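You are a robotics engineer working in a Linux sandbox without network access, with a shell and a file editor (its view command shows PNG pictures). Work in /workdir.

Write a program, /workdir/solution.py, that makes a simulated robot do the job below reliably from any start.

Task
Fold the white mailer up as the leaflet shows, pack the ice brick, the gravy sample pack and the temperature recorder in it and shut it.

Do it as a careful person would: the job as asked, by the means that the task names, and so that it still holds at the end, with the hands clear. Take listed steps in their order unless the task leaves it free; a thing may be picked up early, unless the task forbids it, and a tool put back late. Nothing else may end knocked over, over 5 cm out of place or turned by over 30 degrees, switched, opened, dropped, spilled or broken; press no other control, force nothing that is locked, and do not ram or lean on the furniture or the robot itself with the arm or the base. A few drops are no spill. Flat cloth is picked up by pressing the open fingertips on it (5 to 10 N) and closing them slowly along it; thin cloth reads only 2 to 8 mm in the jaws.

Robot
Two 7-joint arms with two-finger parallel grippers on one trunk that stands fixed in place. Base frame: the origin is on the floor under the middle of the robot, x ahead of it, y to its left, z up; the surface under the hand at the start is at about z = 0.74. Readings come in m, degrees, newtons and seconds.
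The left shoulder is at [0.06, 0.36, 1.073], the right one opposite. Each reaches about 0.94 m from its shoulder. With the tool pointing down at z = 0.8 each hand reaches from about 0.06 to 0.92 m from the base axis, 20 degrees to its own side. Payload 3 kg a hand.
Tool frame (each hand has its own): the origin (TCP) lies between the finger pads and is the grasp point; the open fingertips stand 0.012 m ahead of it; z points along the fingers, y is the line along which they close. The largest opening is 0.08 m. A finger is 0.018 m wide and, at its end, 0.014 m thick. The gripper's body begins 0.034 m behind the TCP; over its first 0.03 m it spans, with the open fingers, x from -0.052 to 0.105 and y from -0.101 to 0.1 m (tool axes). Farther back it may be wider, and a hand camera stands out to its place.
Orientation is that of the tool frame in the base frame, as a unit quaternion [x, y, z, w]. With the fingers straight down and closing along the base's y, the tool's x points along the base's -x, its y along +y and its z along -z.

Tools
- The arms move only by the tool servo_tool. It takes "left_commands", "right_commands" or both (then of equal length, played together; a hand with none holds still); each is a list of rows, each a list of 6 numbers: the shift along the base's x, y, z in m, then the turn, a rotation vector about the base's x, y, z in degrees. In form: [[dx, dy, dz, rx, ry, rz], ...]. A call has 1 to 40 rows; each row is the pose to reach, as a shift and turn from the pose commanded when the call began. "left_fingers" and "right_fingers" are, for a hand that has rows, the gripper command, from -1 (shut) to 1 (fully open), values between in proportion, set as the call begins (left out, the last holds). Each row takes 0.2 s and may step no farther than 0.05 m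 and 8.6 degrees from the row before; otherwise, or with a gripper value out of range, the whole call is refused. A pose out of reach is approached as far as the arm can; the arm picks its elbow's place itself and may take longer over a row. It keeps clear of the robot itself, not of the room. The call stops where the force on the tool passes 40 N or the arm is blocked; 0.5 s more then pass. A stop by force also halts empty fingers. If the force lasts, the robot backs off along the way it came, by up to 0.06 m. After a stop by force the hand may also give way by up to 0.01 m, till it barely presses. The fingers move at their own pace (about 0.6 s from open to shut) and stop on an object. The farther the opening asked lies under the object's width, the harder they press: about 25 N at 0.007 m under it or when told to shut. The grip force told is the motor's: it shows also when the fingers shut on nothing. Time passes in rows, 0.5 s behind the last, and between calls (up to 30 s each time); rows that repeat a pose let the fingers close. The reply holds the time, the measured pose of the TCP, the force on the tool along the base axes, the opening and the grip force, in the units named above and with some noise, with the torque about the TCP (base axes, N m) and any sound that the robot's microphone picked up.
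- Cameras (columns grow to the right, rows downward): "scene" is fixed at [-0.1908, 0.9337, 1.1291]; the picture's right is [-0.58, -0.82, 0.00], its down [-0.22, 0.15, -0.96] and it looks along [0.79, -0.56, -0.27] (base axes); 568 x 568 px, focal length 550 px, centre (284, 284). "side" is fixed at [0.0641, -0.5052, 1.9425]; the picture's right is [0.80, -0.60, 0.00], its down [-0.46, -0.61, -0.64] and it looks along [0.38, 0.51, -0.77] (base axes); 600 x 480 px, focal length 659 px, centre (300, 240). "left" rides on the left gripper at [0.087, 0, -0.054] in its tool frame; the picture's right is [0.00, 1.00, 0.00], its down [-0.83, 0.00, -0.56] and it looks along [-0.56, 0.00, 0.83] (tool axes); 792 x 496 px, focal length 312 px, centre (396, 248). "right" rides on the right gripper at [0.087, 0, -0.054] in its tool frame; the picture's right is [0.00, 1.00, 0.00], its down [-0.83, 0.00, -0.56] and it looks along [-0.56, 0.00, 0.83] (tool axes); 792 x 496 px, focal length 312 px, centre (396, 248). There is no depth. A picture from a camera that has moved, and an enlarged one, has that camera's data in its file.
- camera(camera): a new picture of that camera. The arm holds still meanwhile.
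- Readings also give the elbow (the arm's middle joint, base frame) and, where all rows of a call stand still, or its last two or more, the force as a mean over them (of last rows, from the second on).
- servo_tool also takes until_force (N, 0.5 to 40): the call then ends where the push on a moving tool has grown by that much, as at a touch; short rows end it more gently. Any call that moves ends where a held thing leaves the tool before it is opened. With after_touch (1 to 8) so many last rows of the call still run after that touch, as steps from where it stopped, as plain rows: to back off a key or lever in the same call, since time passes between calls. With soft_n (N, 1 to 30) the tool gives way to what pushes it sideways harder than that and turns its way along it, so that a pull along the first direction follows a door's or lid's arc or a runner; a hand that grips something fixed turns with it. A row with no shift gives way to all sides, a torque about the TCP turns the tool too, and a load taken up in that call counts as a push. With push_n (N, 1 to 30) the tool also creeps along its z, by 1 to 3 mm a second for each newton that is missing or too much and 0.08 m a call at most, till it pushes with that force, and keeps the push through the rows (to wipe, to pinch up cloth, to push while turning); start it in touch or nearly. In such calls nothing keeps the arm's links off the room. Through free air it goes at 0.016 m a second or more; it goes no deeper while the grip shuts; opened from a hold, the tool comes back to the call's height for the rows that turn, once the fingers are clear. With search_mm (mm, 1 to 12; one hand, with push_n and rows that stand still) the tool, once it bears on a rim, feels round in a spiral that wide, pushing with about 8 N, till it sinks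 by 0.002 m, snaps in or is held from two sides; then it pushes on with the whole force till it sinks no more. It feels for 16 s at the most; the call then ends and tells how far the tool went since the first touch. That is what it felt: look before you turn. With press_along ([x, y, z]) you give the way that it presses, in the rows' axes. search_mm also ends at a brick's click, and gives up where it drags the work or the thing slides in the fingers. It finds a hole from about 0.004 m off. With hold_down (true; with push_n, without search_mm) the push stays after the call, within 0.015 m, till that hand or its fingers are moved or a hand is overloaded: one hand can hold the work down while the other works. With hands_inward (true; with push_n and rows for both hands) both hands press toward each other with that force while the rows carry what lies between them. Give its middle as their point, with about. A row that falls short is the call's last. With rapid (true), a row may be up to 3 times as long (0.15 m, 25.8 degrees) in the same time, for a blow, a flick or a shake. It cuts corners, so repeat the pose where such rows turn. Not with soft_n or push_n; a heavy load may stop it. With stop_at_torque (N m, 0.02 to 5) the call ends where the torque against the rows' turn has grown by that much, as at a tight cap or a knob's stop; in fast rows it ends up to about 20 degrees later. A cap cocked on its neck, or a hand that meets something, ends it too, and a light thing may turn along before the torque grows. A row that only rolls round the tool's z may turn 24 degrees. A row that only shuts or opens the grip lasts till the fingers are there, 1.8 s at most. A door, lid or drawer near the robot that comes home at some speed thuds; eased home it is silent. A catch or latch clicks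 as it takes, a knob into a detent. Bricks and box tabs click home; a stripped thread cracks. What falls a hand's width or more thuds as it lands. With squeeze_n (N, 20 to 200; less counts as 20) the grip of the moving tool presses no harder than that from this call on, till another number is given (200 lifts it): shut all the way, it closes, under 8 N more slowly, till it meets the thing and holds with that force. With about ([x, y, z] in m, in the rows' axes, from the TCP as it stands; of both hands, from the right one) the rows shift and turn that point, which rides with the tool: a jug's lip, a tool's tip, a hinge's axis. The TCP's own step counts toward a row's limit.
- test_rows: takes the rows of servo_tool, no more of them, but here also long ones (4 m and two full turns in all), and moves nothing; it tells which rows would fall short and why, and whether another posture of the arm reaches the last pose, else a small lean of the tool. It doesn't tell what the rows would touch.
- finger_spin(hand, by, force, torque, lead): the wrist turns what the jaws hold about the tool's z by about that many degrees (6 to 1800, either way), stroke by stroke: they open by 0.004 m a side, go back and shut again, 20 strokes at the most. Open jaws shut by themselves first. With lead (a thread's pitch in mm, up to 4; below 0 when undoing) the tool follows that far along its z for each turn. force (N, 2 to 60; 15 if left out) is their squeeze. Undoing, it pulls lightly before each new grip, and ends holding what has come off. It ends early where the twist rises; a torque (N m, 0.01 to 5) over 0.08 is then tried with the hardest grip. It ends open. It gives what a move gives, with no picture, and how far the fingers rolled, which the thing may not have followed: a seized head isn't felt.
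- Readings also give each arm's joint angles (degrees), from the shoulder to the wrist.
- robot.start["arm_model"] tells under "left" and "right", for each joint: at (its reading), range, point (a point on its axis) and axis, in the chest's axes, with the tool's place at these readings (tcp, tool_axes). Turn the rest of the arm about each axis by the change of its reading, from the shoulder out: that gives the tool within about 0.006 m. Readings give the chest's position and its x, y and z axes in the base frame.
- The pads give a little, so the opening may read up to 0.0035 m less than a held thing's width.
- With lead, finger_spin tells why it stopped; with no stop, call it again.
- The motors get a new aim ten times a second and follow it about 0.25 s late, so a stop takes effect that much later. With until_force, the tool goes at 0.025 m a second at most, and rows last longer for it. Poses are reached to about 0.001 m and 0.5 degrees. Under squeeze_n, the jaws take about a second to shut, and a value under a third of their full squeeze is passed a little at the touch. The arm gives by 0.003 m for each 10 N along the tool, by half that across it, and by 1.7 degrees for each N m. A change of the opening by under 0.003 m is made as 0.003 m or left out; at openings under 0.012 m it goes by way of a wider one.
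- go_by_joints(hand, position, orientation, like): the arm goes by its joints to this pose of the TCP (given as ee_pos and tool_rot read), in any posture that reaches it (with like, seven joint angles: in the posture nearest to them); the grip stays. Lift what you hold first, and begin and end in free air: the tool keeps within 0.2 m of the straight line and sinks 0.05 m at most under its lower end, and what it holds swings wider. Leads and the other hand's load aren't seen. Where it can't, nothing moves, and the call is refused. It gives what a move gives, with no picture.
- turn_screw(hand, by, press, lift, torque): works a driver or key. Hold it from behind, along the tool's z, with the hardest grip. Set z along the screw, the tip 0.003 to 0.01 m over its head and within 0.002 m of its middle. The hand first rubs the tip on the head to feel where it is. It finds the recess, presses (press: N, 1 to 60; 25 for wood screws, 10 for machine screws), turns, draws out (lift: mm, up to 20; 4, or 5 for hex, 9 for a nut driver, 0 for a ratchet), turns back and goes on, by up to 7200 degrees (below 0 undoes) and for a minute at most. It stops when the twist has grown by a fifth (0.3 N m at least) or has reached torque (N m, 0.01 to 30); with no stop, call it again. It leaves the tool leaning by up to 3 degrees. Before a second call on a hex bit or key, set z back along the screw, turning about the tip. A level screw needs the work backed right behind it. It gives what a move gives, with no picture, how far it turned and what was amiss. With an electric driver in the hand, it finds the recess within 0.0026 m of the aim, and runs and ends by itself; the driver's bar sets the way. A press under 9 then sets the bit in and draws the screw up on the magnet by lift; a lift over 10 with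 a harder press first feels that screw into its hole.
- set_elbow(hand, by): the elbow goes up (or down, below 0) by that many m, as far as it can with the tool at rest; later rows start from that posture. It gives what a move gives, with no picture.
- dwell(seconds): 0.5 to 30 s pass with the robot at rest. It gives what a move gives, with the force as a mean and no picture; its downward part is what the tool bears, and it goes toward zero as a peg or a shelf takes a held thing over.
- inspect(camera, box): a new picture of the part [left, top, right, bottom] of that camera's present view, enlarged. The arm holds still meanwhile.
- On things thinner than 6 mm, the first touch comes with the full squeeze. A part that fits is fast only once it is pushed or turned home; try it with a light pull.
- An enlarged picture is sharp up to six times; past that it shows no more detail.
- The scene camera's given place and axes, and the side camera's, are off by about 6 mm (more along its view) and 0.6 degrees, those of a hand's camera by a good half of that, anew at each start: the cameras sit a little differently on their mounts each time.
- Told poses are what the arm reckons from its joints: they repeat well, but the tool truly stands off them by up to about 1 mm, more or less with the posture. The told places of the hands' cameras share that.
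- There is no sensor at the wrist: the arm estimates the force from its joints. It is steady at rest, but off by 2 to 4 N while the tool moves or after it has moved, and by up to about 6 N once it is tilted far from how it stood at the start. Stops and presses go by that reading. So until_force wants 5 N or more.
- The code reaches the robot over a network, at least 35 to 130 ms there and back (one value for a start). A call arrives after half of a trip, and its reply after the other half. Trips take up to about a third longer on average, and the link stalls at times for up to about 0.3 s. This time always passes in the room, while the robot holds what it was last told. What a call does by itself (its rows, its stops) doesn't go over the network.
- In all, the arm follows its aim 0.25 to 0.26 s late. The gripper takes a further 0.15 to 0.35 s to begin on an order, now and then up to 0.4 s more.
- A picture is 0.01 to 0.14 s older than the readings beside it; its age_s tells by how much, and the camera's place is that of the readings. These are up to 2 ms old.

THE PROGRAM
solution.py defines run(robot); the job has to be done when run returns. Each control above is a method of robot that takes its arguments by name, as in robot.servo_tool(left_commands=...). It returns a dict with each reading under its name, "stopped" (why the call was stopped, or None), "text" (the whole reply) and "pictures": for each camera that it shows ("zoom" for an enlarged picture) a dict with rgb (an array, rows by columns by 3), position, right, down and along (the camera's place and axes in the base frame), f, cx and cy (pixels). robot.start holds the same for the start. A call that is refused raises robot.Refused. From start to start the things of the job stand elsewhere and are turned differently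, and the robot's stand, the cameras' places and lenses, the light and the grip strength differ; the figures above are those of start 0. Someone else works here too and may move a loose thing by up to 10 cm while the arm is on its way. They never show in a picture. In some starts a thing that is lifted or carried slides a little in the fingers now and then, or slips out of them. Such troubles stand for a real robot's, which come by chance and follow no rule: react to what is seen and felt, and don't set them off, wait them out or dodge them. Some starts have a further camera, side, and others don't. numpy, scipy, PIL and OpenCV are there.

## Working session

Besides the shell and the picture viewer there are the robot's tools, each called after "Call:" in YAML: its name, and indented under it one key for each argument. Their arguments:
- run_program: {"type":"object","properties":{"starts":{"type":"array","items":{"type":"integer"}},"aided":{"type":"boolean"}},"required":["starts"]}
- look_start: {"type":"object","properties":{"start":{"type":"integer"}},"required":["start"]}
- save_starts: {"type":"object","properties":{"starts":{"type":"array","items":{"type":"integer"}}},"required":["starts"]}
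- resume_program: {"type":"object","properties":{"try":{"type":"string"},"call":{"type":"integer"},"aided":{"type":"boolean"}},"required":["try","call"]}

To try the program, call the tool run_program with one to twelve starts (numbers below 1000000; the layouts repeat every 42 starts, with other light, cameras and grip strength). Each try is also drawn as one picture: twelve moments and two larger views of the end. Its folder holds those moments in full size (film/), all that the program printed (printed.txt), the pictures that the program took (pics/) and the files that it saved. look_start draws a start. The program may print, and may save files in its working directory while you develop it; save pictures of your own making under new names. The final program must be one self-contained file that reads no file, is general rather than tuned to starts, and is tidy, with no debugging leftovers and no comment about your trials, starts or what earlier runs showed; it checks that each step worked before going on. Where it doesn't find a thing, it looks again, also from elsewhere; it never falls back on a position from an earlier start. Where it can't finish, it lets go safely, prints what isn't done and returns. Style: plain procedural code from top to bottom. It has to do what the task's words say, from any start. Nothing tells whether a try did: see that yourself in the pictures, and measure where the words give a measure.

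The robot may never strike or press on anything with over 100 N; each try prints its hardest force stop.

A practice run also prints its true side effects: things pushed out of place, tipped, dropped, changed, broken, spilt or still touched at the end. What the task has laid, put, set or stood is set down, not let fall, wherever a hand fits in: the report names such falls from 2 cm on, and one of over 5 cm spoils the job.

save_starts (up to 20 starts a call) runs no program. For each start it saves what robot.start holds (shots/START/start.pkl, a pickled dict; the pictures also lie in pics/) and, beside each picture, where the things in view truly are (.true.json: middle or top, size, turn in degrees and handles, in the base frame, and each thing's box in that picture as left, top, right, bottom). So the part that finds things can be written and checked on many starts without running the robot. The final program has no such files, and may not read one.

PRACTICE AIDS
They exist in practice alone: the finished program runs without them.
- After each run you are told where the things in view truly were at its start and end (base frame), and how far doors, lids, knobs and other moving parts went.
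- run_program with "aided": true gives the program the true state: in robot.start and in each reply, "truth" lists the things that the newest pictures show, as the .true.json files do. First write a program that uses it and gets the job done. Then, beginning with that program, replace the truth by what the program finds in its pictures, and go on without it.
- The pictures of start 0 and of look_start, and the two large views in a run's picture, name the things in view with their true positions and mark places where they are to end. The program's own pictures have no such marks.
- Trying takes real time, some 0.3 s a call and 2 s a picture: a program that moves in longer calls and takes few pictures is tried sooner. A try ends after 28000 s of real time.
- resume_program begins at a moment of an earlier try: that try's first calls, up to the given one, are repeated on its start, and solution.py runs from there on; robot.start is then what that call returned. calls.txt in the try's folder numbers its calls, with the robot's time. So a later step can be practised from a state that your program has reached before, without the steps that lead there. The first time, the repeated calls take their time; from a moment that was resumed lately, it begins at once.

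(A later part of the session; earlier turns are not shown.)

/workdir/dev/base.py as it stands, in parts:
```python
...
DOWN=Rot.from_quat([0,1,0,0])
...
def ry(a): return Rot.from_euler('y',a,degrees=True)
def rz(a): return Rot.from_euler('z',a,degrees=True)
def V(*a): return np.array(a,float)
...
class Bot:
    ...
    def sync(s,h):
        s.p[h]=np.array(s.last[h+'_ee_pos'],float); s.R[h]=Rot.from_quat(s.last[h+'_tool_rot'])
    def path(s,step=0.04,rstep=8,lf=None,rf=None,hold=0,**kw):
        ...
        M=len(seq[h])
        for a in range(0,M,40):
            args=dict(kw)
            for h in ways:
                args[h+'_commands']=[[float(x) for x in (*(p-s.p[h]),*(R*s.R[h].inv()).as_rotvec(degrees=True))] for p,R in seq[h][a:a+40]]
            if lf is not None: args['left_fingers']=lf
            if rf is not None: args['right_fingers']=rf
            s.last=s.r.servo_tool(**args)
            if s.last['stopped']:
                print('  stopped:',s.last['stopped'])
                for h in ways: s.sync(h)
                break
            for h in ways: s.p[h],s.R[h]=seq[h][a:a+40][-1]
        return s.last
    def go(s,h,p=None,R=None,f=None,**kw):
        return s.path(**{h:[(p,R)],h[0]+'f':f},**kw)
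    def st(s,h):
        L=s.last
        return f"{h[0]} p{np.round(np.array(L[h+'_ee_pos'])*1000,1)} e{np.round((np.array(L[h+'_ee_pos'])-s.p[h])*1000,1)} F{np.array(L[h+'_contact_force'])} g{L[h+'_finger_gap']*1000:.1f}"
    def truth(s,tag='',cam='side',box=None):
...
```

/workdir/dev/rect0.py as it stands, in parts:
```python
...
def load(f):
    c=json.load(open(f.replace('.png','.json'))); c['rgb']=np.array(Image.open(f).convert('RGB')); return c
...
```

Call:
run_program:
  starts: [0]
  aided: true

```text
start 0: the program ran to its end; ended at 21 s after 21 calls; force stops 0; side effects: sample box is still touched; sample box left inner is still touched; picture: runs/004_start0/film.png
truly, at the start (base frame, m): white mailer middle [0.456, 0.249, 0.741], turned -90.0 degrees; ice brick middle [0.724, -0.153, 0.748], turned 23.0 degrees; white mailer inside top [0.46, 0.249, 0.743], turned -90.0 degrees; gravy sample pack middle [0.674, -0.015, 0.748], turned -146.0 degrees; temperature recorder middle [0.45, -0.114, 0.748], turned -122.0 degrees; white mailer left outer wall middle [0.455, 0.382, 0.741], turned to -0.0 degrees (shut 90.0, open 0.0); white mailer left wall top middle [0.455, 0.42, 0.741], turned to 0.0 degrees (shut 90.0, open 0.0); white mailer left front ear middle [0.363, 0.37, 0.741], turned to -0.0 degrees (shut 90.0, open 0.0); white mailer left back ear middle [0.547, 0.37, 0.741], turned to 0.0 degrees (shut 90.0, open 0.0); white mailer front wall middle [0.362, 0.248, 0.741], turned to -0.0 degrees (shut 90.0, open 0.0); white mailer left inner wall middle [0.455, 0.457, 0.741], turned to 0.0 degrees (shut 90.0, open 0.0); white mailer back wall middle [0.549, 0.249, 0.741], turned to -0.0 degrees (shut 90.0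, open 0.0); white mailer left lid wing middle [0.641, 0.362, 0.741], turned to 0.0 degrees (shut 90.0, open 0.0); white mailer right inner wall middle [0.457, 0.041, 0.741], turned to 0.0 degrees (shut 90.0, open 0.0); white mailer lid middle [0.641, 0.249, 0.741], turned to -0.0 degrees (shut 90.0, open 0.0); white mailer right outer wall middle [0.456, 0.116, 0.741], turned to -0.0 degrees (shut 90.0, open 0.0)
truly, at the end (base frame, m): white mailer middle [0.457, 0.247, 0.741], turned -90.0 degrees; ice brick middle [0.724, -0.153, 0.748], turned 23.0 degrees; white mailer inside top [0.461, 0.247, 0.743], turned -90.0 degrees; gravy sample pack middle [0.674, -0.015, 0.748], turned -146.0 degrees; temperature recorder middle [0.45, -0.114, 0.748], turned -122.0 degrees; white mailer left inner wall middle [0.456, 0.454, 0.751], turned to 3.2 degrees (shut 90.0, open 0.0); white mailer right outer wall middle [0.457, 0.114, 0.742], turned to 0.0 degrees (shut 90.0, open 0.0); white mailer left wall top middle [0.456, 0.418, 0.745], turned to 3.4 degrees (shut 90.0, open 0.0); white mailer back wall middle [0.55, 0.247, 0.741], turned to 0.0 degrees (shut 90.0, open 0.0); white mailer right back ear middle [0.549, 0.126, 0.742], turned to 0.0 degrees (shut 90.0, open 0.0); white mailer right wall top middle [0.457, 0.076, 0.742], turned to -0.0 degrees (shut 90.0, open 0.0); white mailer left outer wall middle [0.456, 0.38, 0.743], turned to 3.0 degrees (shut 90.0, open 0.0); white mailer front wall middle [0.363, 0.246, 0.741], turned to -0.0 degrees (shut 90.0, open 0.0); white mailer right front ear middle [0.365, 0.125, 0.742], turned to 0.0 degrees (shut 90.0, open 0.0); white mailer right inner wall middle [0.457, 0.039, 0.742], turned to -0.0 degrees (shut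 90.0, open 0.0); white mailer left back ear middle [0.548, 0.368, 0.742], turned to 0.0 degrees (shut 90.0, open 0.0)
truly, parts that move: white mailer left outer wall turns from 90 (shut) to 0 (open) degrees: -0 at the start, -0 to 3 on the way, 3 at the end; white mailer left wall top turns from 90 (shut) to 0 (open) degrees: 0 at the start, 0 to 3.4 on the way, 3.4 at the end; white mailer left front ear turns from 90 (shut) to 0 (open) degrees: -0 at the start, -0 to -0 on the way, -0 at the end; white mailer left back ear turns from 90 (shut) to 0 (open) degrees: 0 at the start, 0 to 0 on the way, 0 at the end; white mailer front wall turns from 90 (shut) to 0 (open) degrees: -0 at the start, -0 to -0 on the way, -0 at the end; white mailer left inner wall turns from 90 (shut) to 0 (open) degrees: 0 at the start, 0 to 3.2 on the way, 3.2 at the end; white mailer back wall turns from 90 (shut) to 0 (open) degrees: -0 at the start, -0 to -0 on the way, 0 at the end; white mailer left lid wing turns from 90 (shut) to 0 (open) degrees: 0 at the start, 0 to 0 on the way, 0 at the end
stopped in row 6 (left hand): the force on the tool changed by as much as was asked; the commanded pose now lies on the row's line, as far along as the tool got
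l p[456.3 511.5 752.3] e[0. 0. 0.] F[-0.7 -2.  -0.2] g0.0
l p[456.3 511.5 752.3] e[0. 0. 0.] F[-0.4 -2.1 -0.9] g0.0
  stopped: stopped in row 6 (right hand): the force on the tool changed by as much as was asked; the commanded pose now lies on the row's line, as far along as the tool got
r p[476.2 189.3 755.1] e[0. 0. 0.] F[-1.1  0.   0.9] g0.0
r p[476.3 189.3 755.1] e[0.1 0.  0. ] F[-1.1 -0.1  0.8] g0.0
time_s: 9.9
left_ee_pos: [0.4563, 0.5115, 0.7523]
left_tool_rot: [0.708, 0.706, -0.002, -0.001]
left_contact_force: [-0.6, -1.5, -1.2]
left_mean force: [-0.66, -1.52, -1.22]
left_wrist_torque: [0.04, -0.1, 0.01]
left_finger_gap: 0.0
left_grip_force: 19.5
left_joint angles: [-12.9, 24.0, -5.1, 148.0, 13.9, 8.6, -121.5]
left_elbow: [0.2572, 0.4129, 1.3279]
right_ee_pos: [0.4763, 0.1893, 0.7551]
right_tool_rot: [-0.707, 0.707, 0.002, -0.001]
right_contact_force: [-1.1, -0.1, 0.8]
right_mean force: [-1.09, -0.02, 0.85]
right_wrist_torque: [-0.17, 0.08, -0.08]
right_finger_gap: 0.0
right_grip_force: 19.4
right_joint angles: [37.7, 52.5, 17.4, 90.0, -20.9, 40.8, -25.4]
right_elbow: [0.2811, -0.158, 1.203]
chest position: [0.0, 0.0, 1.073]
chest axes: [[1.0, 0.0, 0.0], [0.0, 1.0, 0.0], [0.0, 0.0, 1.0]]
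r p[476.3 189.3 755. ] e[0.1 0.  2.9] F[-0.8  0.2  5.3] g0.0
l p[456.3 511.5 752.3] e[0. 0. 0.] F[-0.7 -1.5 -1.3] g0.0
[start]  M[0.456, 0.249, 0.741] th0 tilt0 Li=-0 Ro=0 Lt=-0 RBe=0 B=0 Rt=-0 RFe=0 F=-0 Lo=0 Ri=-0 LBe=0
l p[456.7 508.7 752.4] e[0.4 0.2 0.1] F[1.3 0.9 0.8] g0.0
l p[456.1 505.5 752.5] e[-0.2  0.   0.2] F[-0.1  2.2  0.3] g0.0
l p[456.3 502.2 752.3] e[ 0.  -0.3  0. ] F[ 2.5 -0.2 -1.5] g0.0
l p[455.8 499.4 752.6] e[-0.5 -0.1  0.3] F[ 1.3  0.5 -1.3] g0.0
l p[456.2 498.1 752.5] e[-0.1  1.6  0.2] F[ 1.6  4.5 -0.1] g0.0
[pushed]  M[0.456, 0.248, 0.741] th0 tilt0 Li=0 Ro=0 Lt=0 RBe=0 B=0 Rt=-0 Lo=0 RFe=0 F=-0 Ri=-0 LBe=0
l p[456.1 496.8 757.7] e[-0.2  1.3  0.4] F[ 2.   5.  -0.3] g0.0
[lift]  M[0.457, 0.247, 0.741] th0 tilt0 Li=0 Ro=0 Lt=0 B=0 RBe=0 Rt=-0 Lo=2 F=-0 RFe=0 Ri=-0 LBe=0
l p[456.4 496.3 762.6] e[0.1 1.8 0.3] F[-0.2  5.5 -0.9] g0.0
[lift]  M[0.457, 0.247, 0.741] th0 tilt0 Li=2 Ro=0 Lt=2 B=0 RBe=0 Rt=-0 Lo=2 F=-0 RFe=0 Ri=-0 LBe=0
l p[456.5 495.9 767.8] e[0.2 2.4 0.5] F[ 0.   5.5 -1.9] g0.0
[lift]  M[0.457, 0.247, 0.741] th0 tilt0 Li=3 Ro=0 Lt=3 B=0 RBe=0 Rt=-0 Lo=3 F=-0 RFe=0 Ri=-0 LBe=0
```

```bash
cd /workdir; cat dev/base.py > solution.py; cat >> solution.py <<'EOF'
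def run(robot):
    b=Bot(robot)
    C=V(0.456,0.249,0.74)
    RL=ry(-40)*rz(0)*DOWN
    b.path(right=[(C+V(0.048,-0.06,0.08),rz(180)*DOWN*rz(0))] if False else [(C+V(0.048,-0.06,0.08),DOWN*rz(0))],left=[(C+V(-0.17,0.04,0.15),RL)],lf=-1,rf=-1)
    b.go('right',C+V(0.048,-0.06,0.08),rz(179)*DOWN)
    print(b.last['right_joint angles'],b.st('right'))
    b.path(right=[(C+V(0.048,-0.06,0.011),None)],left=[(C+V(-0.17,0.04,-0.02),None)])
    print(b.st('right'),b.st('left'),b.last['left_joint angles'])
    box=[280,280,480,440]
    b.truth('start','scene',box)
    Hg=C+V(-0.0589,0.04,0.001)
    def at(a,r=0.055,off=0.014):
        a=np.radians(a); return Hg+r*V(-np.cos(a),0,np.sin(a))+off*V(-np.sin(a),0,-np.cos(a))
    b.go('left',at(-5,0.06))
    prev=0
    for a in (30,60,90,115):
        b.path(left=[(at(x),None) for x in np.linspace(0,a,8)]); print(b.st('left'))
        b.truth(f'at {a}','scene',box)
        b.path(left=[(at(x),None) for x in np.linspace(a,0,8)])
        b.truth(f'released','scene',box)
    robot.dwell(seconds=20)
    b.truth(f'later','scene',box)
EOF
```

```text
(no output)
```

Call:
run_program:
  starts: [0]
  aided: true

```text
start 0: the program ran to its end; ended at 49 s after 23 calls; force stops 0; side effects: none; picture: runs/005_start0/film.png
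truly, at the start (base frame, m): white mailer middle [0.456, 0.249, 0.741], turned -90.0 degrees; ice brick middle [0.724, -0.153, 0.748], turned 23.0 degrees; white mailer inside top [0.46, 0.249, 0.743], turned -90.0 degrees; gravy sample pack middle [0.674, -0.015, 0.748], turned -146.0 degrees; temperature recorder middle [0.45, -0.114, 0.748], turned -122.0 degrees; white mailer left outer wall middle [0.455, 0.382, 0.741], turned to -0.0 degrees (shut 90.0, open 0.0); white mailer left wall top middle [0.455, 0.42, 0.741], turned to 0.0 degrees (shut 90.0, open 0.0); white mailer left front ear middle [0.363, 0.37, 0.741], turned to -0.0 degrees (shut 90.0, open 0.0); white mailer left back ear middle [0.547, 0.37, 0.741], turned to 0.0 degrees (shut 90.0, open 0.0); white mailer front wall middle [0.362, 0.248, 0.741], turned to -0.0 degrees (shut 90.0, open 0.0); white mailer left inner wall middle [0.455, 0.457, 0.741], turned to 0.0 degrees (shut 90.0, open 0.0); white mailer back wall middle [0.549, 0.249, 0.741], turned to -0.0 degrees (shut 90.0, open 0.0); white mailer left lid wing middle [0.641, 0.362, 0.741], turned to 0.0 degrees (shut 90.0, open 0.0); white mailer right inner wall middle [0.457, 0.041, 0.741], turned to 0.0 degrees (shut 90.0, open 0.0); white mailer lid middle [0.641, 0.249, 0.741], turned to -0.0 degrees (shut 90.0, open 0.0); white mailer right outer wall middle [0.456, 0.116, 0.741], turned to -0.0 degrees (shut 90.0, open 0.0)
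truly, at the end (base frame, m): white mailer middle [0.456, 0.249, 0.741], turned -90.0 degrees; ice brick middle [0.724, -0.153, 0.748], turned 23.0 degrees; white mailer inside top [0.46, 0.249, 0.743], turned -90.0 degrees; gravy sample pack middle [0.674, -0.015, 0.748], turned -146.0 degrees; temperature recorder middle [0.45, -0.114, 0.748], turned -122.0 degrees; white mailer left outer wall middle [0.455, 0.382, 0.741], turned to -0.0 degrees (shut 90.0, open 0.0); white mailer left front ear middle [0.363, 0.37, 0.741], turned to -0.0 degrees (shut 90.0, open 0.0); white mailer front wall middle [0.362, 0.248, 0.741], turned to -0.0 degrees (shut 90.0, open 0.0); white mailer left wall top middle [0.455, 0.42, 0.741], turned to 0.0 degrees (shut 90.0, open 0.0); white mailer right inner wall middle [0.457, 0.041, 0.741], turned to 0.0 degrees (shut 90.0, open 0.0); white mailer right wall top middle [0.456, 0.078, 0.741], turned to 0.0 degrees (shut 90.0, open 0.0); white mailer left back ear middle [0.547, 0.37, 0.741], turned to 0.0 degrees (shut 90.0, open 0.0); white mailer back wall middle [0.549, 0.249, 0.741], turned to -0.0 degrees (shut 90.0, open 0.0); white mailer right outer wall middle [0.456, 0.116, 0.741], turned to -0.0 degrees (shut 90.0, open 0.0); white mailer right back ear middle [0.548, 0.128, 0.741], turned to 0.0 degrees (shut 90.0, open 0.0); white mailer left inner wall middle [0.455, 0.457, 0.741], turned to 0.0 degrees (shut 90.0, open 0.0)
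truly, parts that move: white mailer left outer wall turns from 90 (shut) to 0 (open) degrees: -0 at the start, -0 to -0 on the way, -0 at the end; white mailer left wall top turns from 90 (shut) to 0 (open) degrees: 0 at the start, 0 to 0 on the way, 0 at the end; white mailer left front ear turns from 90 (shut) to 0 (open) degrees: -0 at the start, -0 to -0 on the way, -0 at the end; white mailer left back ear turns from 90 (shut) to 0 (open) degrees: 0 at the start, 0 to 0 on the way, 0 at the end; white mailer front wall turns from 90 (shut) to 0 (open) degrees: -0 at the start, -0 to -0 on the way, -0 at the end; white mailer left inner wall turns from 90 (shut) to 0 (open) degrees: 0 at the start, 0 to 0 on the way, 0 at the end; white mailer back wall turns from 90 (shut) to 0 (open) degrees: -0 at the start, -0 to -0 on the way, -0 at the end; white mailer left lid wing turns from 90 (shut) to 0 (open) degrees: 0 at the start, 0 to 0 on the way, 0 at the end
[4.4, 25.3, 38.6, 115.4, -21.8, 46.2, -123.5] r p[512.1  34.5 914.9] e[   8.1 -154.5   94.9] F[-2.5 -1.3  0.8] g0.0
r p[511.6  34.7 846.5] e[   7.6 -154.3   95.5] F[-0.4 -2.2  1.6] g0.0 l p[373.8 312.3 772.9] e[87.8 23.3 52.9] F[ 1.4 -0.5  0.2] g0.0 [-59.7, -72.1, 116.3, 165.5, 127.3, 54.3, -53.4]
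[start]  M[0.456, 0.249, 0.741] th0 tilt0 LFe=-0 F=-0 Lo=-0 Ri=0 Rt=0 Lt=0 Ro=-0 RBe=0 Li=0 LBe=0 RFe=-0
l p[428.7 311.9 809.8] e[86.2 22.9 53.4] F[-0.2  1.3 -1.4] g0.0
[at 30]  M[0.456, 0.249, 0.741] th0 tilt0 Lo=-0 LFe=-0 F=-0 Ri=0 Rt=0 Lt=0 Ro=-0 RBe=0 LBe=0 B=-0 Li=0
[released]  M[0.456, 0.249, 0.741] th0 tilt0 Lo=-0 LFe=-0 F=-0 Lt=0 Ri=0 Rt=0 LBe=0 B=-0 Ro=-0 RBe=0 Li=0
l p[444.9 312.  834.9] e[87.4 23.  53.3] F[-1.7 -0.2 -3.7] g0.0
[at 60]  M[0.456, 0.249, 0.741] th0 tilt0 Lo=-0 Ri=0 Rt=0 LFe=-0 F=-0 Lt=0 Ro=-0 RBe=0 LBe=0 B=-0 Li=0
[released]  M[0.456, 0.249, 0.741] th0 tilt0 Lo=-0 LFe=-0 F=-0 Lt=0 Ri=0 Rt=0 LBe=0 B=-0 Ro=-0 RBe=0 Li=0
l p[470.2 312.3 849.7] e[87.1 23.3 53.7] F[-1.1 -0.6 -1.6] g0.0
[at 90]  M[0.456, 0.249, 0.741] th0 tilt0 Ri=0 Rt=0 Lo=-0 Ro=-0 LBe=0 RBe=0 B=-0 Lt=0 LFe=-0 F=-0 Li=0
[released]  M[0.456, 0.249, 0.741] th0 tilt0 Lo=-0 LFe=-0 F=-0 Lt=0 Ri=0 Rt=0 LBe=0 B=-0 Ro=-0 RBe=0 Li=0
l p[495.4 312.3 850.2] e[87.7 23.3 53.4] F[-1.6  0.3 -2.8] g0.0
[at 115]  M[0.456, 0.249, 0.741] th0 tilt0 Ri=0 Rt=0 LBe=0 Lo=-0 B=-0 Ro=-0 RBe=0 Lt=0 LFe=-0 F=-0 Li=0
[released]  M[0.456, 0.249, 0.741] th0 tilt0 Lo=-0 LFe=-0 F=-0 Lt=0 Ri=0 Rt=0 LBe=0 B=-0 Ro=-0 RBe=0 Li=0
[later]  M[0.456, 0.249, 0.741] th0 tilt0 Lo=-0 LFe=-0 F=-0 Lt=0 Ri=0 Rt=0 LBe=0 B=-0 Ro=-0 RBe=0 Li=0
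```

```bash
cd /workdir; python3 - <<'EOF'
s=open('dev/base.py').read()
s=s.replace("""            if s.last['stopped']:
                print('  stopped:',s.last['stopped'])
""","""            extra=[l for l in s.last['text'].split('\\n') if not l.startswith(('time_s','left_','right_','chest','left joints','right joints','stopped in'))]
            if extra: print('  text:',extra)
            far=[h for h in ways if np.linalg.norm(np.array(s.last[h+'_ee_pos'])-seq[h][a:a+40][-1][0])>0.012]
            if far and not s.last['stopped'] and 'push_n' not in kw:
                print('  FAR',far,[(np.array(s.last[h+'_ee_pos']),seq[h][a:a+40][-1][0],s.last[h+'_joint angles']) for h in far])
                for h in far: s.sync(h)
                for h in ways:
                    if h not in far: s.p[h],s.R[h]=seq[h][a:a+40][-1]
                break
            if s.last['stopped']:
                if 'as much as was asked' not in s.last['stopped']: print('  stopped:',s.last['stopped'])
""")
open('dev/base.py','w').write(s)
EOF
cat > dev/kin.py <<'EOF'
import numpy as np,pickle
from scipy.spatial.transform import Rotation as Rot
from scipy.optimize import least_squares
st=pickle.load(open('/workdir/shots/0/start.pkl','rb'))
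AM=st['arm_model']; CH=np.array([0,0,1.073])
def rod(a,t):
    K=np.array([[0,-a[2],a[1]],[a[2],0,-a[0]],[-a[1],a[0],0]]); return np.eye(3)+np.sin(t)*K+(1-np.cos(t))*K@K
def fk(h,q,full=False):
    m=AM[h]; R=np.eye(3); t=np.zeros(3); P=[];A=[]
    for i in range(7):
        a=np.array(m['axis'][i]); a=a/np.linalg.norm(a); p=np.array(m['point'][i])
        P.append(R@p+t+CH); A.append(R@a)
        Q=rod(a,np.radians(q[i]-m['at'][i])); t=t+R@(p-Q@p); R=R@Q
    out=(R@np.array(m['tcp'])+t+CH, R@np.array(m['tool_axes']).T)
    return out+(np.array(P),np.array(A)) if full else out
def ik(h,p,R,q0=None,margin=3,iters=150):
    m=AM[h]; rg=np.array(m['range']); q=np.array(m['at'] if q0 is None else q0,float)
    Rm=R.as_matrix()
    for it in range(iters):
        x,M,P,A=fk(h,q,True)
        e=np.r_[p-x,0.3*Rot.from_matrix(Rm@M.T).as_rotvec()]
        if np.linalg.norm(e)<2e-4: break
        J=np.r_[np.cross(A,x-P).T,0.3*A.T]
        free=np.ones(7,bool)
        for _ in range(3):
            Jf=J*free
            dq=np.degrees(Jf.T@np.linalg.solve(Jf@Jf.T+1e-4*np.eye(6),e))
            hit=((q+dq<rg[:,0]+margin)|(q+dq>rg[:,1]-margin))&free&((q<=rg[:,0]+margin+1e-6)|(q>=rg[:,1]-margin-1e-6))
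            if not hit.any(): break
            free&=~hit
        dq*=min(1,10/np.abs(dq).max())
        q=np.clip(q+dq,rg[:,0]+margin,rg[:,1]-margin)
    return q,np.linalg.norm(e)
if __name__=='__main__':
    print(fk('left',[-12.9, 24.0, -5.1, 148.0, 13.9, 8.6, -121.5]),fk('right',[37.7, 52.5, 17.4, 90.0, -20.9, 40.8, -25.4]))
    DOWN=Rot.from_quat([0,1,0,0])
    for h in('left','right'):
      for p in ([0.5,0.1,0.76],[0.5,0.25,0.76],[0.5,-0.05,0.76]):
        q,e=ik(h,np.array(p),DOWN); print(h,p,q.round(),round(e,4))
EOF
python3 dev/kin.py
cat dev/base.py > solution.py; cat >> solution.py <<'EOF'
def run(robot):
    b=Bot(robot)
    C=V(0.456,0.249,0.74)
    b.go('left',C+V(-0.14,0.05,0.15),f=-1)
    b.go('right',V(0.5,-0.05,0.9),rz(90)*DOWN,f=-1)
    b.go('right',V(0.5,-0.05,0.9),rz(180)*DOWN,f=-1)
    print(b.last['right_joint angles'],b.st('right'))
    b.go('right',C+V(0.048,-0.06,0.08))
    print(b.last['right_joint angles'],b.st('right'))
    b.path(right=[(C+V(0.048,-0.06,0.0115),None)],left=[(C+V(-0.141,0.05,0.005),None)])
    print(b.st('right'),b.st('left'),b.last['left_joint angles'])
    box=[280,280,480,440]
    b.truth('start','scene',box)
    b.go('left',b.p['left']+V(0.012,0,0),until_force=5,step=0.001); print(b.st('left'))
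    L=0.0688
    Hg=b.p['left']+V(L+0.001,0,0)
    def at(a):
        a=np.radians(a); return Hg+L*V(-np.cos(a),0,np.sin(a))
    for a in (30,60,90):
        b.path(left=[(at(x),None) for x in np.linspace(a-30,a,8)]); print(b.st('left'))
        b.truth(f'at {a}','scene',box)
    b.go('left',b.p['left']+V(0,0,-0.02))
    for k in range(2):
        b.go('left',b.p['left']+V(-0.07,0,0)); b.truth(f'released','scene',box)
        b.go('left',b.p['left']+V(0.085,0,0)); b.truth(f'pushed','scene',box)
    b.go('left',b.p['left']+V(-0.1,0,0)); b.truth(f'released','scene',box)
    robot.dwell(seconds=20)
    b.truth(f'later','scene',box)
EOF
```

```text
(array([0.45641303, 0.51170129, 0.75251962]), array([[ 0.00309433,  0.99998465, -0.00464998],
       [ 0.99999458, -0.00310045, -0.00131019],
       [-0.00132451, -0.0046459 , -0.99998834]])) (array([0.47613115, 0.18929966, 0.75541367]), array([[ 6.25144520e-04, -9.99991770e-01, -4.13582275e-03],
       [-9.99999176e-01, -6.33586472e-04,  1.72551750e-03],
       [-1.72831659e-03,  4.13499141e-03, -9.99991304e-01]]))
left [0.5, 0.1, 0.76] [ 19.  30.  10. 132. -15.  19.  42.] 0.0
left [0.5, 0.25, 0.76] [  8.  25.   5. 144.  -9.  12.  21.] 0.0
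left [0.5, -0.05, 0.76] [ 29.  40.  14. 113. -18.  29.  55.] 0.0
right [0.5, 0.1, 0.76] [ 39.  43.   8. 105. -10.  32.  53.] 0.0
right [0.5, 0.25, 0.76] [ 48.  62.   9.  68. -11.  50.  59.] 0.0
right [0.5, -0.05, 0.76] [ 29.  32.   5. 127.  -7.  21.  40.] 0.0
```

Call:
run_program:
  starts: [0]
  aided: true

```text
start 0: the program ran to its end; ended at 48 s after 26 calls; force stops 0; side effects: none; picture: runs/006_start0/film.png
truly, at the start (base frame, m): white mailer middle [0.456, 0.249, 0.741], turned -90.0 degrees; ice brick middle [0.724, -0.153, 0.748], turned 23.0 degrees; white mailer inside top [0.46, 0.249, 0.743], turned -90.0 degrees; gravy sample pack middle [0.674, -0.015, 0.748], turned -146.0 degrees; temperature recorder middle [0.45, -0.114, 0.748], turned -122.0 degrees; white mailer left outer wall middle [0.455, 0.382, 0.741], turned to -0.0 degrees (shut 90.0, open 0.0); white mailer left wall top middle [0.455, 0.42, 0.741], turned to 0.0 degrees (shut 90.0, open 0.0); white mailer left front ear middle [0.363, 0.37, 0.741], turned to -0.0 degrees (shut 90.0, open 0.0); white mailer left back ear middle [0.547, 0.37, 0.741], turned to 0.0 degrees (shut 90.0, open 0.0); white mailer front wall middle [0.362, 0.248, 0.741], turned to -0.0 degrees (shut 90.0, open 0.0); white mailer left inner wall middle [0.455, 0.457, 0.741], turned to 0.0 degrees (shut 90.0, open 0.0); white mailer back wall middle [0.549, 0.249, 0.741], turned to -0.0 degrees (shut 90.0, open 0.0); white mailer left lid wing middle [0.641, 0.362, 0.741], turned to 0.0 degrees (shut 90.0, open 0.0); white mailer right inner wall middle [0.457, 0.041, 0.741], turned to 0.0 degrees (shut 90.0, open 0.0); white mailer lid middle [0.641, 0.249, 0.741],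 turned to -0.0 degrees (shut 90.0, open 0.0); white mailer right outer wall middle [0.456, 0.116, 0.741], turned to -0.0 degrees (shut 90.0, open 0.0)
truly, at the end (base frame, m): white mailer middle [0.456, 0.249, 0.741], turned -90.0 degrees; ice brick middle [0.724, -0.153, 0.748], turned 23.0 degrees; white mailer inside top [0.46, 0.249, 0.743], turned -90.0 degrees; gravy sample pack middle [0.674, -0.015, 0.748], turned -146.0 degrees; temperature recorder middle [0.45, -0.114, 0.748], turned -122.0 degrees; white mailer back wall middle [0.549, 0.249, 0.741], turned to -0.0 degrees (shut 90.0, open 0.0); white mailer right back ear middle [0.548, 0.128, 0.741], turned to 0.0 degrees (shut 90.0, open 0.0); white mailer right outer wall middle [0.456, 0.116, 0.741], turned to -0.0 degrees (shut 90.0, open 0.0); white mailer right wall top middle [0.456, 0.078, 0.741], turned to 0.0 degrees (shut 90.0, open 0.0); white mailer front wall middle [0.362, 0.248, 0.741], turned to -0.0 degrees (shut 90.0, open 0.0); white mailer left front ear middle [0.363, 0.37, 0.741], turned to -0.0 degrees (shut 90.0, open 0.0); white mailer right lid wing middle [0.642, 0.137, 0.741], turned to 0.0 degrees (shut 90.0, open 0.0); white mailer lid middle [0.641, 0.249, 0.741], turned to -0.0 degrees (shut 90.0, open 0.0); white mailer right front ear middle [0.364, 0.127, 0.741], turned to -0.0 degrees (shut 90.0, open 0.0); white mailer right inner wall middle [0.457, 0.041, 0.741], turned to 0.0 degrees (shut 90.0, open 0.0); white mailer left back ear middle [0.547, 0.37, 0.741], turned to 0.0 degrees (shut 90.0, open 0.0)
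truly, parts that move: white mailer left outer wall turns from 90 (shut) to 0 (open) degrees: -0 at the start, -0 to -0 on the way, -0 at the end; white mailer left wall top turns from 90 (shut) to 0 (open) degrees: 0 at the start, 0 to 0 on the way, 0 at the end; white mailer left front ear turns from 90 (shut) to 0 (open) degrees: -0 at the start, -0 to -0 on the way, -0 at the end; white mailer left back ear turns from 90 (shut) to 0 (open) degrees: 0 at the start, 0 to 0 on the way, 0 at the end; white mailer front wall turns from 90 (shut) to 0 (open) degrees: -0 at the start, -0 to -0 on the way, -0 at the end; white mailer left inner wall turns from 90 (shut) to 0 (open) degrees: 0 at the start, 0 to 0 on the way, 0 at the end; white mailer back wall turns from 90 (shut) to 0 (open) degrees: -0 at the start, -0 to -0 on the way, -0 at the end; white mailer left lid wing turns from 90 (shut) to 0 (open) degrees: 0 at the start, 0 to 0 on the way, 0 at the end
ed as far as the arm can: row 3 (row 3: the arm would meet the other arm; short by 0.005 m and 0.0 degrees)']
  FAR ['left'] [(array([0.3579, 0.2993, 0.8678]), array([0.3968, 0.2988, 0.8748]), [-53.1, -58.8, 84.3, 166.5, 76.4, 61.1, -37.6])]
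l p[357.9 299.3 867.8] e[0. 0. 0.] F[ 0.2 -1.3  1.2] g0.0
[at 90]  M[0.456, 0.249, 0.741] th0 tilt0 RBe=0 B=-0 Ro=-0 Rt=0 F=-0 LFe=-0 Rw=0 lid=-0 RFe=-0 Ri=0 Lo=-0
  text: ['left hand out of reach, approached as far as the arm can: row 2 (row 2: joint 4 at its end (1 is at the shoulder); short by 0.023 m and 0.0 degrees)']
  FAR ['left'] [(array([0.3107, 0.2986, 0.8473]), array([0.2879, 0.2993, 0.8478]), [-43.1, -76.7, 91.6, 173.7, 89.8, 76.6, -36.4])]
[released]  M[0.456, 0.249, 0.741] th0 tilt0 RBe=0 B=-0 Ro=-0 Rt=0 F=-0 LFe=-0 Rw=0 lid=-0 RFe=-0 Ri=0 LBe=0
  text: ['left hand out of reach, approached as far as the arm can: row 1 (row 1: the arm would meet the other arm; short by 0.005 m and 0.0 degrees)']
  FAR ['left'] [(array([0.3343, 0.2991, 0.8473]), array([0.3957, 0.2986, 0.8473]), [-50.0, -76.2, 91.9, 169.4, 88.9, 76.2, -38.9])]
[pushed]  M[0.456, 0.249, 0.741] th0 tilt0 B=-0 RBe=0 Ro=-0 F=-0 Rt=0 LFe=-0 Rw=0 lid=-0 RFe=-0 Ri=0 Lo=-0
  text: ['left hand out of reach, approached as far as the arm can: row 1 (row 1: joint 4 at its end (1 is at the shoulder); short by 0.011 m and 0.0 degrees)']
  FAR ['left'] [(array([0.3099, 0.2983, 0.8471]), array([0.2643, 0.2991, 0.8473]), [-42.8, -76.8, 91.7, 173.8, 90.0, 76.6, -36.2])]
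[released]  M[0.456, 0.249, 0.741] th0 tilt0 B=-0 RBe=0 Ro=-0 Rt=0 F=-0 LFe=-0 Rw=0 lid=-0 RFe=-0 Ri=0 LBe=0
  text: ['left hand out of reach, approached as far as the arm can: row 1 (row 1: the arm would meet the other arm; short by 0.005 m and 0.0 degrees)']
  FAR ['left'] [(array([0.3332, 0.2987, 0.8474]), array([0.3949, 0.2983, 0.8471]), [-49.7, -77.0, 92.0, 169.6, 89.3, 76.9, -38.8])]
[pushed]  M[0.456, 0.249, 0.741] th0 tilt0 B=-0 RBe=0 Ro=-0 F=-0 Rt=0 LFe=-0 Rw=0 lid=-0 RFe=-0 Ri=0 Lo=-0
  text: ['left hand out of reach, approached as far as the arm can: row 1 (row 1: joint 4 at its end (1 is at the shoulder); short by 0.009 m and 0.0 degrees)']
  FAR ['left'] [(array([0.3096, 0.2987, 0.847 ]), array([0.2332, 0.2987, 0.8474]), [-42.8, -77.0, 91.7, 173.9, 90.0, 76.9, -36.2])]
[released]  M[0.456, 0.249, 0.741] th0 tilt0 B=-0 RBe=0 Ro=-0 Rt=0 F=-0 LFe=-0 Rw=0 lid=-0 RFe=-0 Ri=0 LBe=0
[later]  M[0.456, 0.249, 0.741] th0 tilt0 B=-0 RBe=0 Ro=-0 Rt=0 F=-0 LFe=-0 Rw=0 lid=-0 RFe=-0 Ri=0 LBe=0
```

```bash
cd /workdir; head -c 2500 runs/006_start0/printed.txt | cut -c1-260
cat dev/base.py > solution.py; cat >> solution.py <<'EOF'
def run(robot):
    b=Bot(robot)
    import sys
    sys.stdout=open('log.txt','w')
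    P=V(0.55,0.0,0.85)
    for ry_,ly in ((90,-90),(-90,90),(0,0),(0,-90)):
        b.go('left',V(0.55,0.4,0.9),rz(ly)*DOWN,f=-1)
        b.go('right',P,rz(ry_)*DOWN,f=-1)
        print('R',ry_,'L',ly,b.last['right_joint angles'],b.last['left_joint angles'])
        for dx in (-0.15,-0.1,0,0.1,0.15,0.2):
            rows=[[dx,0,-0.05,0,0,0]]+[[dx,-0.1-0.01*k,-0.05,0,0,0] for k in range(39)]
            r=robot.test_rows(left_commands=rows)
            print(dx,r['text'][:300])
    sys.stdout.flush()
EOF
```

```text
[9.8, 14.6, 25.2, 129.2, -10.2, 38.2, -137.9] r p[500.1 -49.7 899.6] e[ 0.1  0.3 -0.4] F[-0.9 -0.1  1.7] g0.0
[34.5, 48.2, 20.3, 87.2, -20.5, 48.5, -117.7] r p[504.1 188.3 819.8] e[ 0.1 -0.7 -0.2] F[-0.8 -1.4  2.4] g0.0
  text: ['left hand out of reach, approached as far as the arm can: row 3 (row 3: the arm would meet the other arm; short by 0.024 m and 0.0 degrees)']
  FAR ['left', 'right'] [(array([0.315 , 0.2988, 0.806 ]), array([0.315, 0.299, 0.745]), [-46.1, -84.4, 104.5, 171.5, 103.5, 82.5, -37.8]), (array([0.5038, 0.1889, 0.7684]), array([0.504 , 0.189 , 0.7515]), [35.6, 53.8, 18.8, 85.4, -21.9, 44.6, -117.0])]
r p[503.8 188.9 768.4] e[0. 0. 0.] F[-0.9 -1.4  1.6] g0.0 l p[315.  298.8 806. ] e[0. 0. 0.] F[ 2.1 -1.5 -0.2] g0.0 [-46.1, -84.4, 104.5, 171.5, 103.5, 82.5, -37.8]
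[start]  M[0.456, 0.249, 0.741] th0 tilt0 B=-0 RBe=0 Ro=-0 F=-0 LFe=-0 Rt=0 Rw=0 lid=-0 RFe=-0 Ri=0 Lo=-0
  text: ['left hand out of reach, approached as far as the arm can: row 7 (row 7: the arm would meet the other arm; short by 0.004 m and 0.0 degrees)']
l p[318.  299.2 805.4] e[-9.   0.4 -0.6] F[-0.6 -2.5  0.1] g0.0
l p[327.9 298.7 840.1] e[-9.3 -0.1 -0.3] F[ 0.4 -0.8 -0.7] g0.0
[at 30]  M[0.456, 0.249, 0.741] th0 tilt0 RBe=0 B=-0 Ro=-0 F=-0 Rt=0 LFe=-0 Rw=0 lid=-0 RFe=-0 Ri=0 Lo=-0
l p[352.9 299.7 864.9] e[-9.5  0.9 -0.7] F[-2.2 -2.4 -1.4] g0.0
[at 60]  M[0.456, 0.249, 0.741] th0 tilt0 RBe=0 B=-0 Ro=-0 Rt=0 F=-0 LFe=-0 Rw=0 lid=-0 RFe=-0 Ri=0 Lo=-0
  text: ['left hand out of reach, approached as far as the arm can: row 3 (row 3: the arm would meet the other arm; short by 0.005 m and 0.0 degrees)']
  FAR ['left'] [(array([0.3579, 0.2993, 0.8678]), array([0.3968, 0.2988, 0.8748]), [-53.1, -58.8, 84.3, 166.5, 76.4, 61.1, -37.6])]
l p[357.9 299.3 867.8] e[0. 0. 0.] F[ 0.2 -1.3  1.2] g0.0
[at 90]  M[0.456, 0.249, 0.741] th0 tilt0 RBe=0 B=-0 Ro=-0 Rt=0 F=-0 LFe=-0 Rw=0 lid=-0 RFe=-0 Ri=0 Lo=-0
  text: ['left hand out of reach, approached as far as the arm can: row 2 (row 2: joint 4 at its end (1 is at the shoulder); short by 0.023 m and 0.0 degrees)']
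  FAR ['left'] [(array([0.3107, 0.2986, 0.8473]), array([0.2879, 0.2993, 0.8478]), [-43.1, -76.7, 91.6, 173.7, 89.8, 76.6, -36.4])]
[released]  M[0.456, 0.249, 0.741] th0 tilt0 RBe=0 B=-0 Ro=-0 Rt=0 F=-0 LFe=-0 Rw=0 lid=-0 RFe=-0 Ri=0 LBe=0
  text: ['left hand out of reach, approached as far as the arm can: row 1 (row 1: the arm would meet the other arm; short by 0.005 m and 0.0 degrees)']
  FAR ['left'] [(array([0.3343, 0.2991, 0.84
```

Call:
run_program:
  starts: [0]

```text
start 0: the program ran to its end; ended at 26 s after 32 calls; force stops 0; side effects: none; picture: runs/007_start0/film.png
truly, at the start (base frame, m): white mailer middle [0.456, 0.249, 0.741], turned -90.0 degrees; ice brick middle [0.724, -0.153, 0.748], turned 23.0 degrees; white mailer inside top [0.46, 0.249, 0.743], turned -90.0 degrees; gravy sample pack middle [0.674, -0.015, 0.748], turned -146.0 degrees; temperature recorder middle [0.45, -0.114, 0.748], turned -122.0 degrees; white mailer left outer wall middle [0.455, 0.382, 0.741], turned to -0.0 degrees (shut 90.0, open 0.0); white mailer left wall top middle [0.455, 0.42, 0.741], turned to 0.0 degrees (shut 90.0, open 0.0); white mailer left front ear middle [0.363, 0.37, 0.741], turned to -0.0 degrees (shut 90.0, open 0.0); white mailer left back ear middle [0.547, 0.37, 0.741], turned to 0.0 degrees (shut 90.0, open 0.0); white mailer front wall middle [0.362, 0.248, 0.741], turned to -0.0 degrees (shut 90.0, open 0.0); white mailer left inner wall middle [0.455, 0.457, 0.741], turned to 0.0 degrees (shut 90.0, open 0.0); white mailer back wall middle [0.549, 0.249, 0.741], turned to -0.0 degrees (shut 90.0, open 0.0); white mailer left lid wing middle [0.641, 0.362, 0.741], turned to 0.0 degrees (shut 90.0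, open 0.0); white mailer right inner wall middle [0.457, 0.041, 0.741], turned to 0.0 degrees (shut 90.0, open 0.0); white mailer lid middle [0.641, 0.249, 0.741], turned to -0.0 degrees (shut 90.0, open 0.0); white mailer right outer wall middle [0.456, 0.116, 0.741], turned to -0.0 degrees (shut 90.0, open 0.0)
truly, at the end (base frame, m): white mailer middle [0.456, 0.249, 0.741], turned -90.0 degrees; ice brick middle [0.724, -0.153, 0.748], turned 23.0 degrees; white mailer inside top [0.46, 0.249, 0.743], turned -90.0 degrees; gravy sample pack middle [0.674, -0.015, 0.748], turned -146.0 degrees; temperature recorder middle [0.45, -0.114, 0.748], turned -122.0 degrees; white mailer right inner wall middle [0.457, 0.041, 0.741], turned to 0.0 degrees (shut 90.0, open 0.0); white mailer left back ear middle [0.547, 0.37, 0.741], turned to 0.0 degrees (shut 90.0, open 0.0); white mailer right wall top middle [0.456, 0.078, 0.741], turned to 0.0 degrees (shut 90.0, open 0.0); white mailer right back ear middle [0.548, 0.128, 0.741], turned to 0.0 degrees (shut 90.0, open 0.0); white mailer right outer wall middle [0.456, 0.116, 0.741], turned to -0.0 degrees (shut 90.0, open 0.0); white mailer left outer wall middle [0.455, 0.382, 0.741], turned to -0.0 degrees (shut 90.0, open 0.0); white mailer left wall top middle [0.455, 0.42, 0.741], turned to 0.0 degrees (shut 90.0, open 0.0); white mailer left lid wing middle [0.641, 0.362, 0.741], turned to 0.0 degrees (shut 90.0, open 0.0); white mailer left inner wall middle [0.455, 0.457, 0.741], turned to 0.0 degrees (shut 90.0, open 0.0); white mailer right lid wing middle [0.642, 0.137, 0.741], turned to 0.0 degrees (shut 90.0, open 0.0); white mailer back wall middle [0.549, 0.249, 0.741], turned to -0.0 degrees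 (shut 90.0, open 0.0)
truly, parts that move: white mailer left outer wall turns from 90 (shut) to 0 (open) degrees: -0 at the start, -0 to -0 on the way, -0 at the end; white mailer left wall top turns from 90 (shut) to 0 (open) degrees: 0 at the start, 0 to 0 on the way, 0 at the end; white mailer left front ear turns from 90 (shut) to 0 (open) degrees: -0 at the start, -0 to -0 on the way, -0 at the end; white mailer left back ear turns from 90 (shut) to 0 (open) degrees: 0 at the start, 0 to 0 on the way, 0 at the end; white mailer front wall turns from 90 (shut) to 0 (open) degrees: -0 at the start, -0 to -0 on the way, -0 at the end; white mailer left inner wall turns from 90 (shut) to 0 (open) degrees: 0 at the start, 0 to 0 on the way, 0 at the end; white mailer back wall turns from 90 (shut) to 0 (open) degrees: -0 at the start, -0 to -0 on the way, -0 at the end; white mailer left lid wing turns from 90 (shut) to 0 (open) degrees: 0 at the start, 0 to 0 on the way, 0 at the end
```

```bash
cd /workdir; cut -c1-230 runs/007_start0/log.txt | head -50
```

```text
R 90 L -90 [21.3, 29.3, 15.2, 114.0, -12.1, 38.5, -46.2] [1.8, 6.8, -6.3, 138.9, 1.4, 34.4, -95.7]
-0.15 left hand would fall short: row 24, 25, 26, 27, 28, 29, 30, 31, 32, 33, 34, 35, 36, 37, 38, 39, 40 (row 24: the arm would meet the other arm; short by 0.01 m and 0.0 degrees; no clear posture reaches the last pose from here;
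-0.1 left hand would fall short: row 23, 24, 25, 26, 27, 28, 29, 30, 31, 32, 33, 34, 35, 36, 37, 38, 39, 40 (row 23: the arm would meet the other arm; short by 0.005 m and 0.0 degrees; no clear posture reaches the last pose from h
0 left hand would fall short: row 23, 24, 25, 26, 27, 28, 29, 30, 31, 32, 33, 34, 35, 36, 37, 38, 39, 40 (row 23: the arm would meet the other arm; short by 0.01 m and 0.0 degrees; no clear posture reaches the last pose from here)
0.1 left hand would fall short: row 26, 27, 28, 29, 30, 31, 32, 33, 34, 35, 36, 37, 38, 39, 40 (row 26: the arm would meet the other arm; short by 0.01 m and 0.0 degrees; no clear posture reaches the last pose from here)
0.15 left hand would fall short: row 26, 27, 28, 29, 30, 31, 32, 33, 34, 35, 36, 37, 38, 39, 40 (row 26: the arm would meet the other arm; short by 0.01 m and 0.0 degrees; no clear posture reaches the last pose from here)
0.2 left hand would fall short: row 29, 30, 31, 32, 33, 34, 35, 36, 37, 38, 39, 40 (row 29: the arm would meet the other arm; short by 0.01 m and 0.0 degrees; no clear posture reaches the last pose from here)
R -90 L 90 [-9.0, 40.5, 47.9, 112.3, -42.0, 46.0, -207.4] [13.8, 7.0, -18.2, 139.0, 3.8, 34.2, 82.4]
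-0.15 left hand would fall short: row 28, 29, 30, 31, 32, 33, 34, 35, 36, 37, 38, 39, 40 (row 28: the arm would meet the other arm; short by 0.01 m and 0.0 degrees; no clear posture reaches the last pose from here; it does with th
-0.1 left hand would fall short: row 27, 28, 29, 30, 31, 32, 33, 34, 35, 36, 37, 38, 39, 40 (row 27: the arm would meet the other arm; short by 0.01 m and 0.0 degrees; no clear posture reaches the last pose from here; it does with
0 left hand would fall short: row 22, 23, 24, 25, 26, 27, 28, 29, 30, 31, 32, 33, 34, 35, 36, 37, 38, 39, 40 (row 22: the arm would meet the other arm; short by 0.009 m and 0.0 degrees; no clear posture reaches the last pose from 
0.1 left hand would fall short: row 20, 21, 22, 23, 24, 25, 26, 27, 28, 29, 30, 31, 32, 33, 34, 35, 36, 37, 38, 39, 40 (row 20: the arm would meet the other arm; short by 0.01 m and 0.0 degrees; no clear posture reaches the last p
0.15 left hand would fall short: row 21, 22, 23, 24, 25, 26, 27, 28, 29, 30, 31, 32, 33, 34, 35, 36, 37, 38, 39, 40 (row 21: the arm would meet the other arm; short by 0.009 m and 0.0 degrees; no clear posture reaches the last pos
0.2 left hand would fall short: row 25, 26, 27, 28, 29, 30, 31, 32, 33, 34, 35, 36, 37, 38, 39, 40 (row 25: the arm would meet the other arm; short by 0.01 m and 0.0 degrees; no clear posture reaches the last pose from here)
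  text: ['right hand out of reach, approached as far as the arm can: row 3 (row 3: joint 7 at its end (1 is at the shoulder); short by 0.0 m and 6.0 degrees)']
R 0 L 0 [-29.2, 80.8, 82.6, 108.3, -83.3, 80.1, -209.0] [6.4, 6.7, -10.8, 139.1, 2.0, 34.0, -6.0]
-0.15 left hand would fall short: row 32, 33, 34, 35, 36, 37, 38, 39, 40 (row 32: the arm would meet the other arm; short by 0.012 m and 0.0 degrees; no clear posture reaches the last pose from here; it does with the tool turned b
-0.1 left hand would fall short: row 30, 31, 32, 33, 34, 35, 36, 37, 38, 39, 40 (row 30: the arm would meet the other arm; short by 0.012 m and 0.0 degrees; no clear posture reaches the last pose from here; it does with the tool t
0 left hand would fall short: row 24, 25, 26, 27, 28, 29, 30, 31, 32, 33, 34, 35, 36, 37, 38, 39, 40 (row 24: the arm would meet the other arm; short by 0.011 m and 0.0 degrees; no clear posture reaches the last pose from here)
0.1 left hand would fall short: row 26, 27, 28, 29, 30, 31, 32, 33, 34, 35, 36, 37, 38, 39, 40 (row 26: the arm would meet the other arm; short by 0.01 m and 0.0 degrees; no clear posture reaches the last pose from here)
0.15 left hand would fall short: row 25, 27, 28, 29, 30, 31, 32, 33, 34, 35, 36, 37, 38, 39, 40 (row 25: the arm would meet the other arm; short by 0.01 m and 0.0 degrees; no clear posture reaches the last pose from here)
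0.2 left hand would fall short: row 28, 29, 30, 31, 32, 33, 34, 35, 36, 37, 38, 39, 40 (row 28: the arm would meet the other arm; short by 0.01 m and 0.0 degrees; no clear posture reaches the last pose from here)
R 0 L -90 [-29.1, 80.8, 82.6, 108.3, -83.2, 80.1, -209.0] [-0.8, 6.6, -3.8, 139.0, 1.0, 34.3, -95.6]
-0.15 left hand would fall short: row 32, 33, 34, 35, 36, 37, 38, 39, 40 (row 32: the arm would meet the other arm; short by 0.013 m and 0.0 degrees; no clear posture reaches the last pose from here; it does with the tool turned b
-0.1 left hand would fall short: row 30, 31, 32, 33, 34, 35, 36, 37, 38, 39, 40 (row 30: the arm would meet the other arm; short by 0.011 m and 0.0 degrees; no clear posture reaches the last pose from here; it does with the tool t
0 left hand would fall short: row 24, 25, 26, 27, 28, 29, 30, 31, 32, 33, 34, 35, 36, 37, 38, 39, 40 (row 24: the arm would meet the other arm; short by 0.011 m and 0.0 degrees; no clear posture reaches the last pose from here)
0.1 left hand would fall short: row 26, 27, 28, 29, 30, 31, 32, 33, 34, 35, 36, 37, 38, 39, 40 (row 26: the arm would meet the other arm; short by 0.01 m and 0.0 degrees; no clear posture reaches the last pose from here)
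0.15 left hand would fall short: row 26, 27, 28, 29, 30, 31, 32, 33, 34, 35, 36, 37, 38, 39, 40 (row 26: the arm would meet the other arm; short by 0.01 m and 0.0 degrees; no clear posture reaches the last pose from here)
0.2 left hand would fall short: row 28, 29, 30, 31, 32, 33, 34, 35, 36, 37, 38, 39, 40 (row 28: the arm would meet the other arm; short by 0.01 m and 0.0 degrees; no clear posture reaches the last pose from here)
```

```bash
cd /workdir
cat dev/base.py > solution.py; cat >> solution.py <<'EOF'
def run(robot):
    import sys
    sys.stdout=open('log.txt','w',buffering=1)
    b=Bot(robot)
    C=V(0.509,0.205,0.74)
    b.path(right=[(C+V(0.03,-0.13,0.08),rz(90)*DOWN)],left=[(C+V(-0.141,0.06,0.08),DOWN)],lf=-1,rf=-1)
    b.path(right=[(C+V(0.03,-0.13,0.0112),None)],left=[(C+V(-0.143,0.06,0.0125),None)])
    print(b.st('right'),b.st('left'),b.last['left_joint angles'])
    box=[260,280,460,440]
    b.truth('start','scene',box)
    b.go('left',b.p['left']+V(0.012,0,0),until_force=5,step=0.001); print(b.st('left'))
    L=0.0688
    Hg=b.p['left']+V(L+0.001,0,0)
    def at(a):
        a=np.radians(a); return Hg+L*V(-np.cos(a),0,np.sin(a))
    for a in (30,60):
        b.path(left=[(at(x),None) for x in np.linspace(a-30,a,8)]); print(b.st('left'))
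        b.truth(f'at {a}','scene',box)
    b.go('left',b.p['left']+V(0,0,-0.02))
    p=b.p['left'].copy()
    for d in (0,0.02,0.035,0.05,0.065,0.08):
        b.go('left',p+V(d,0,0)); b.truth(f'pushed {d}','scene',box); print(b.st('left'))
        b.go('left',p+V(-0.04,0,0)); b.truth(f'released','scene',box)
    robot.dwell(seconds=20)
    b.truth(f'later','scene',box)
EOF
```

```text
(no output)
```

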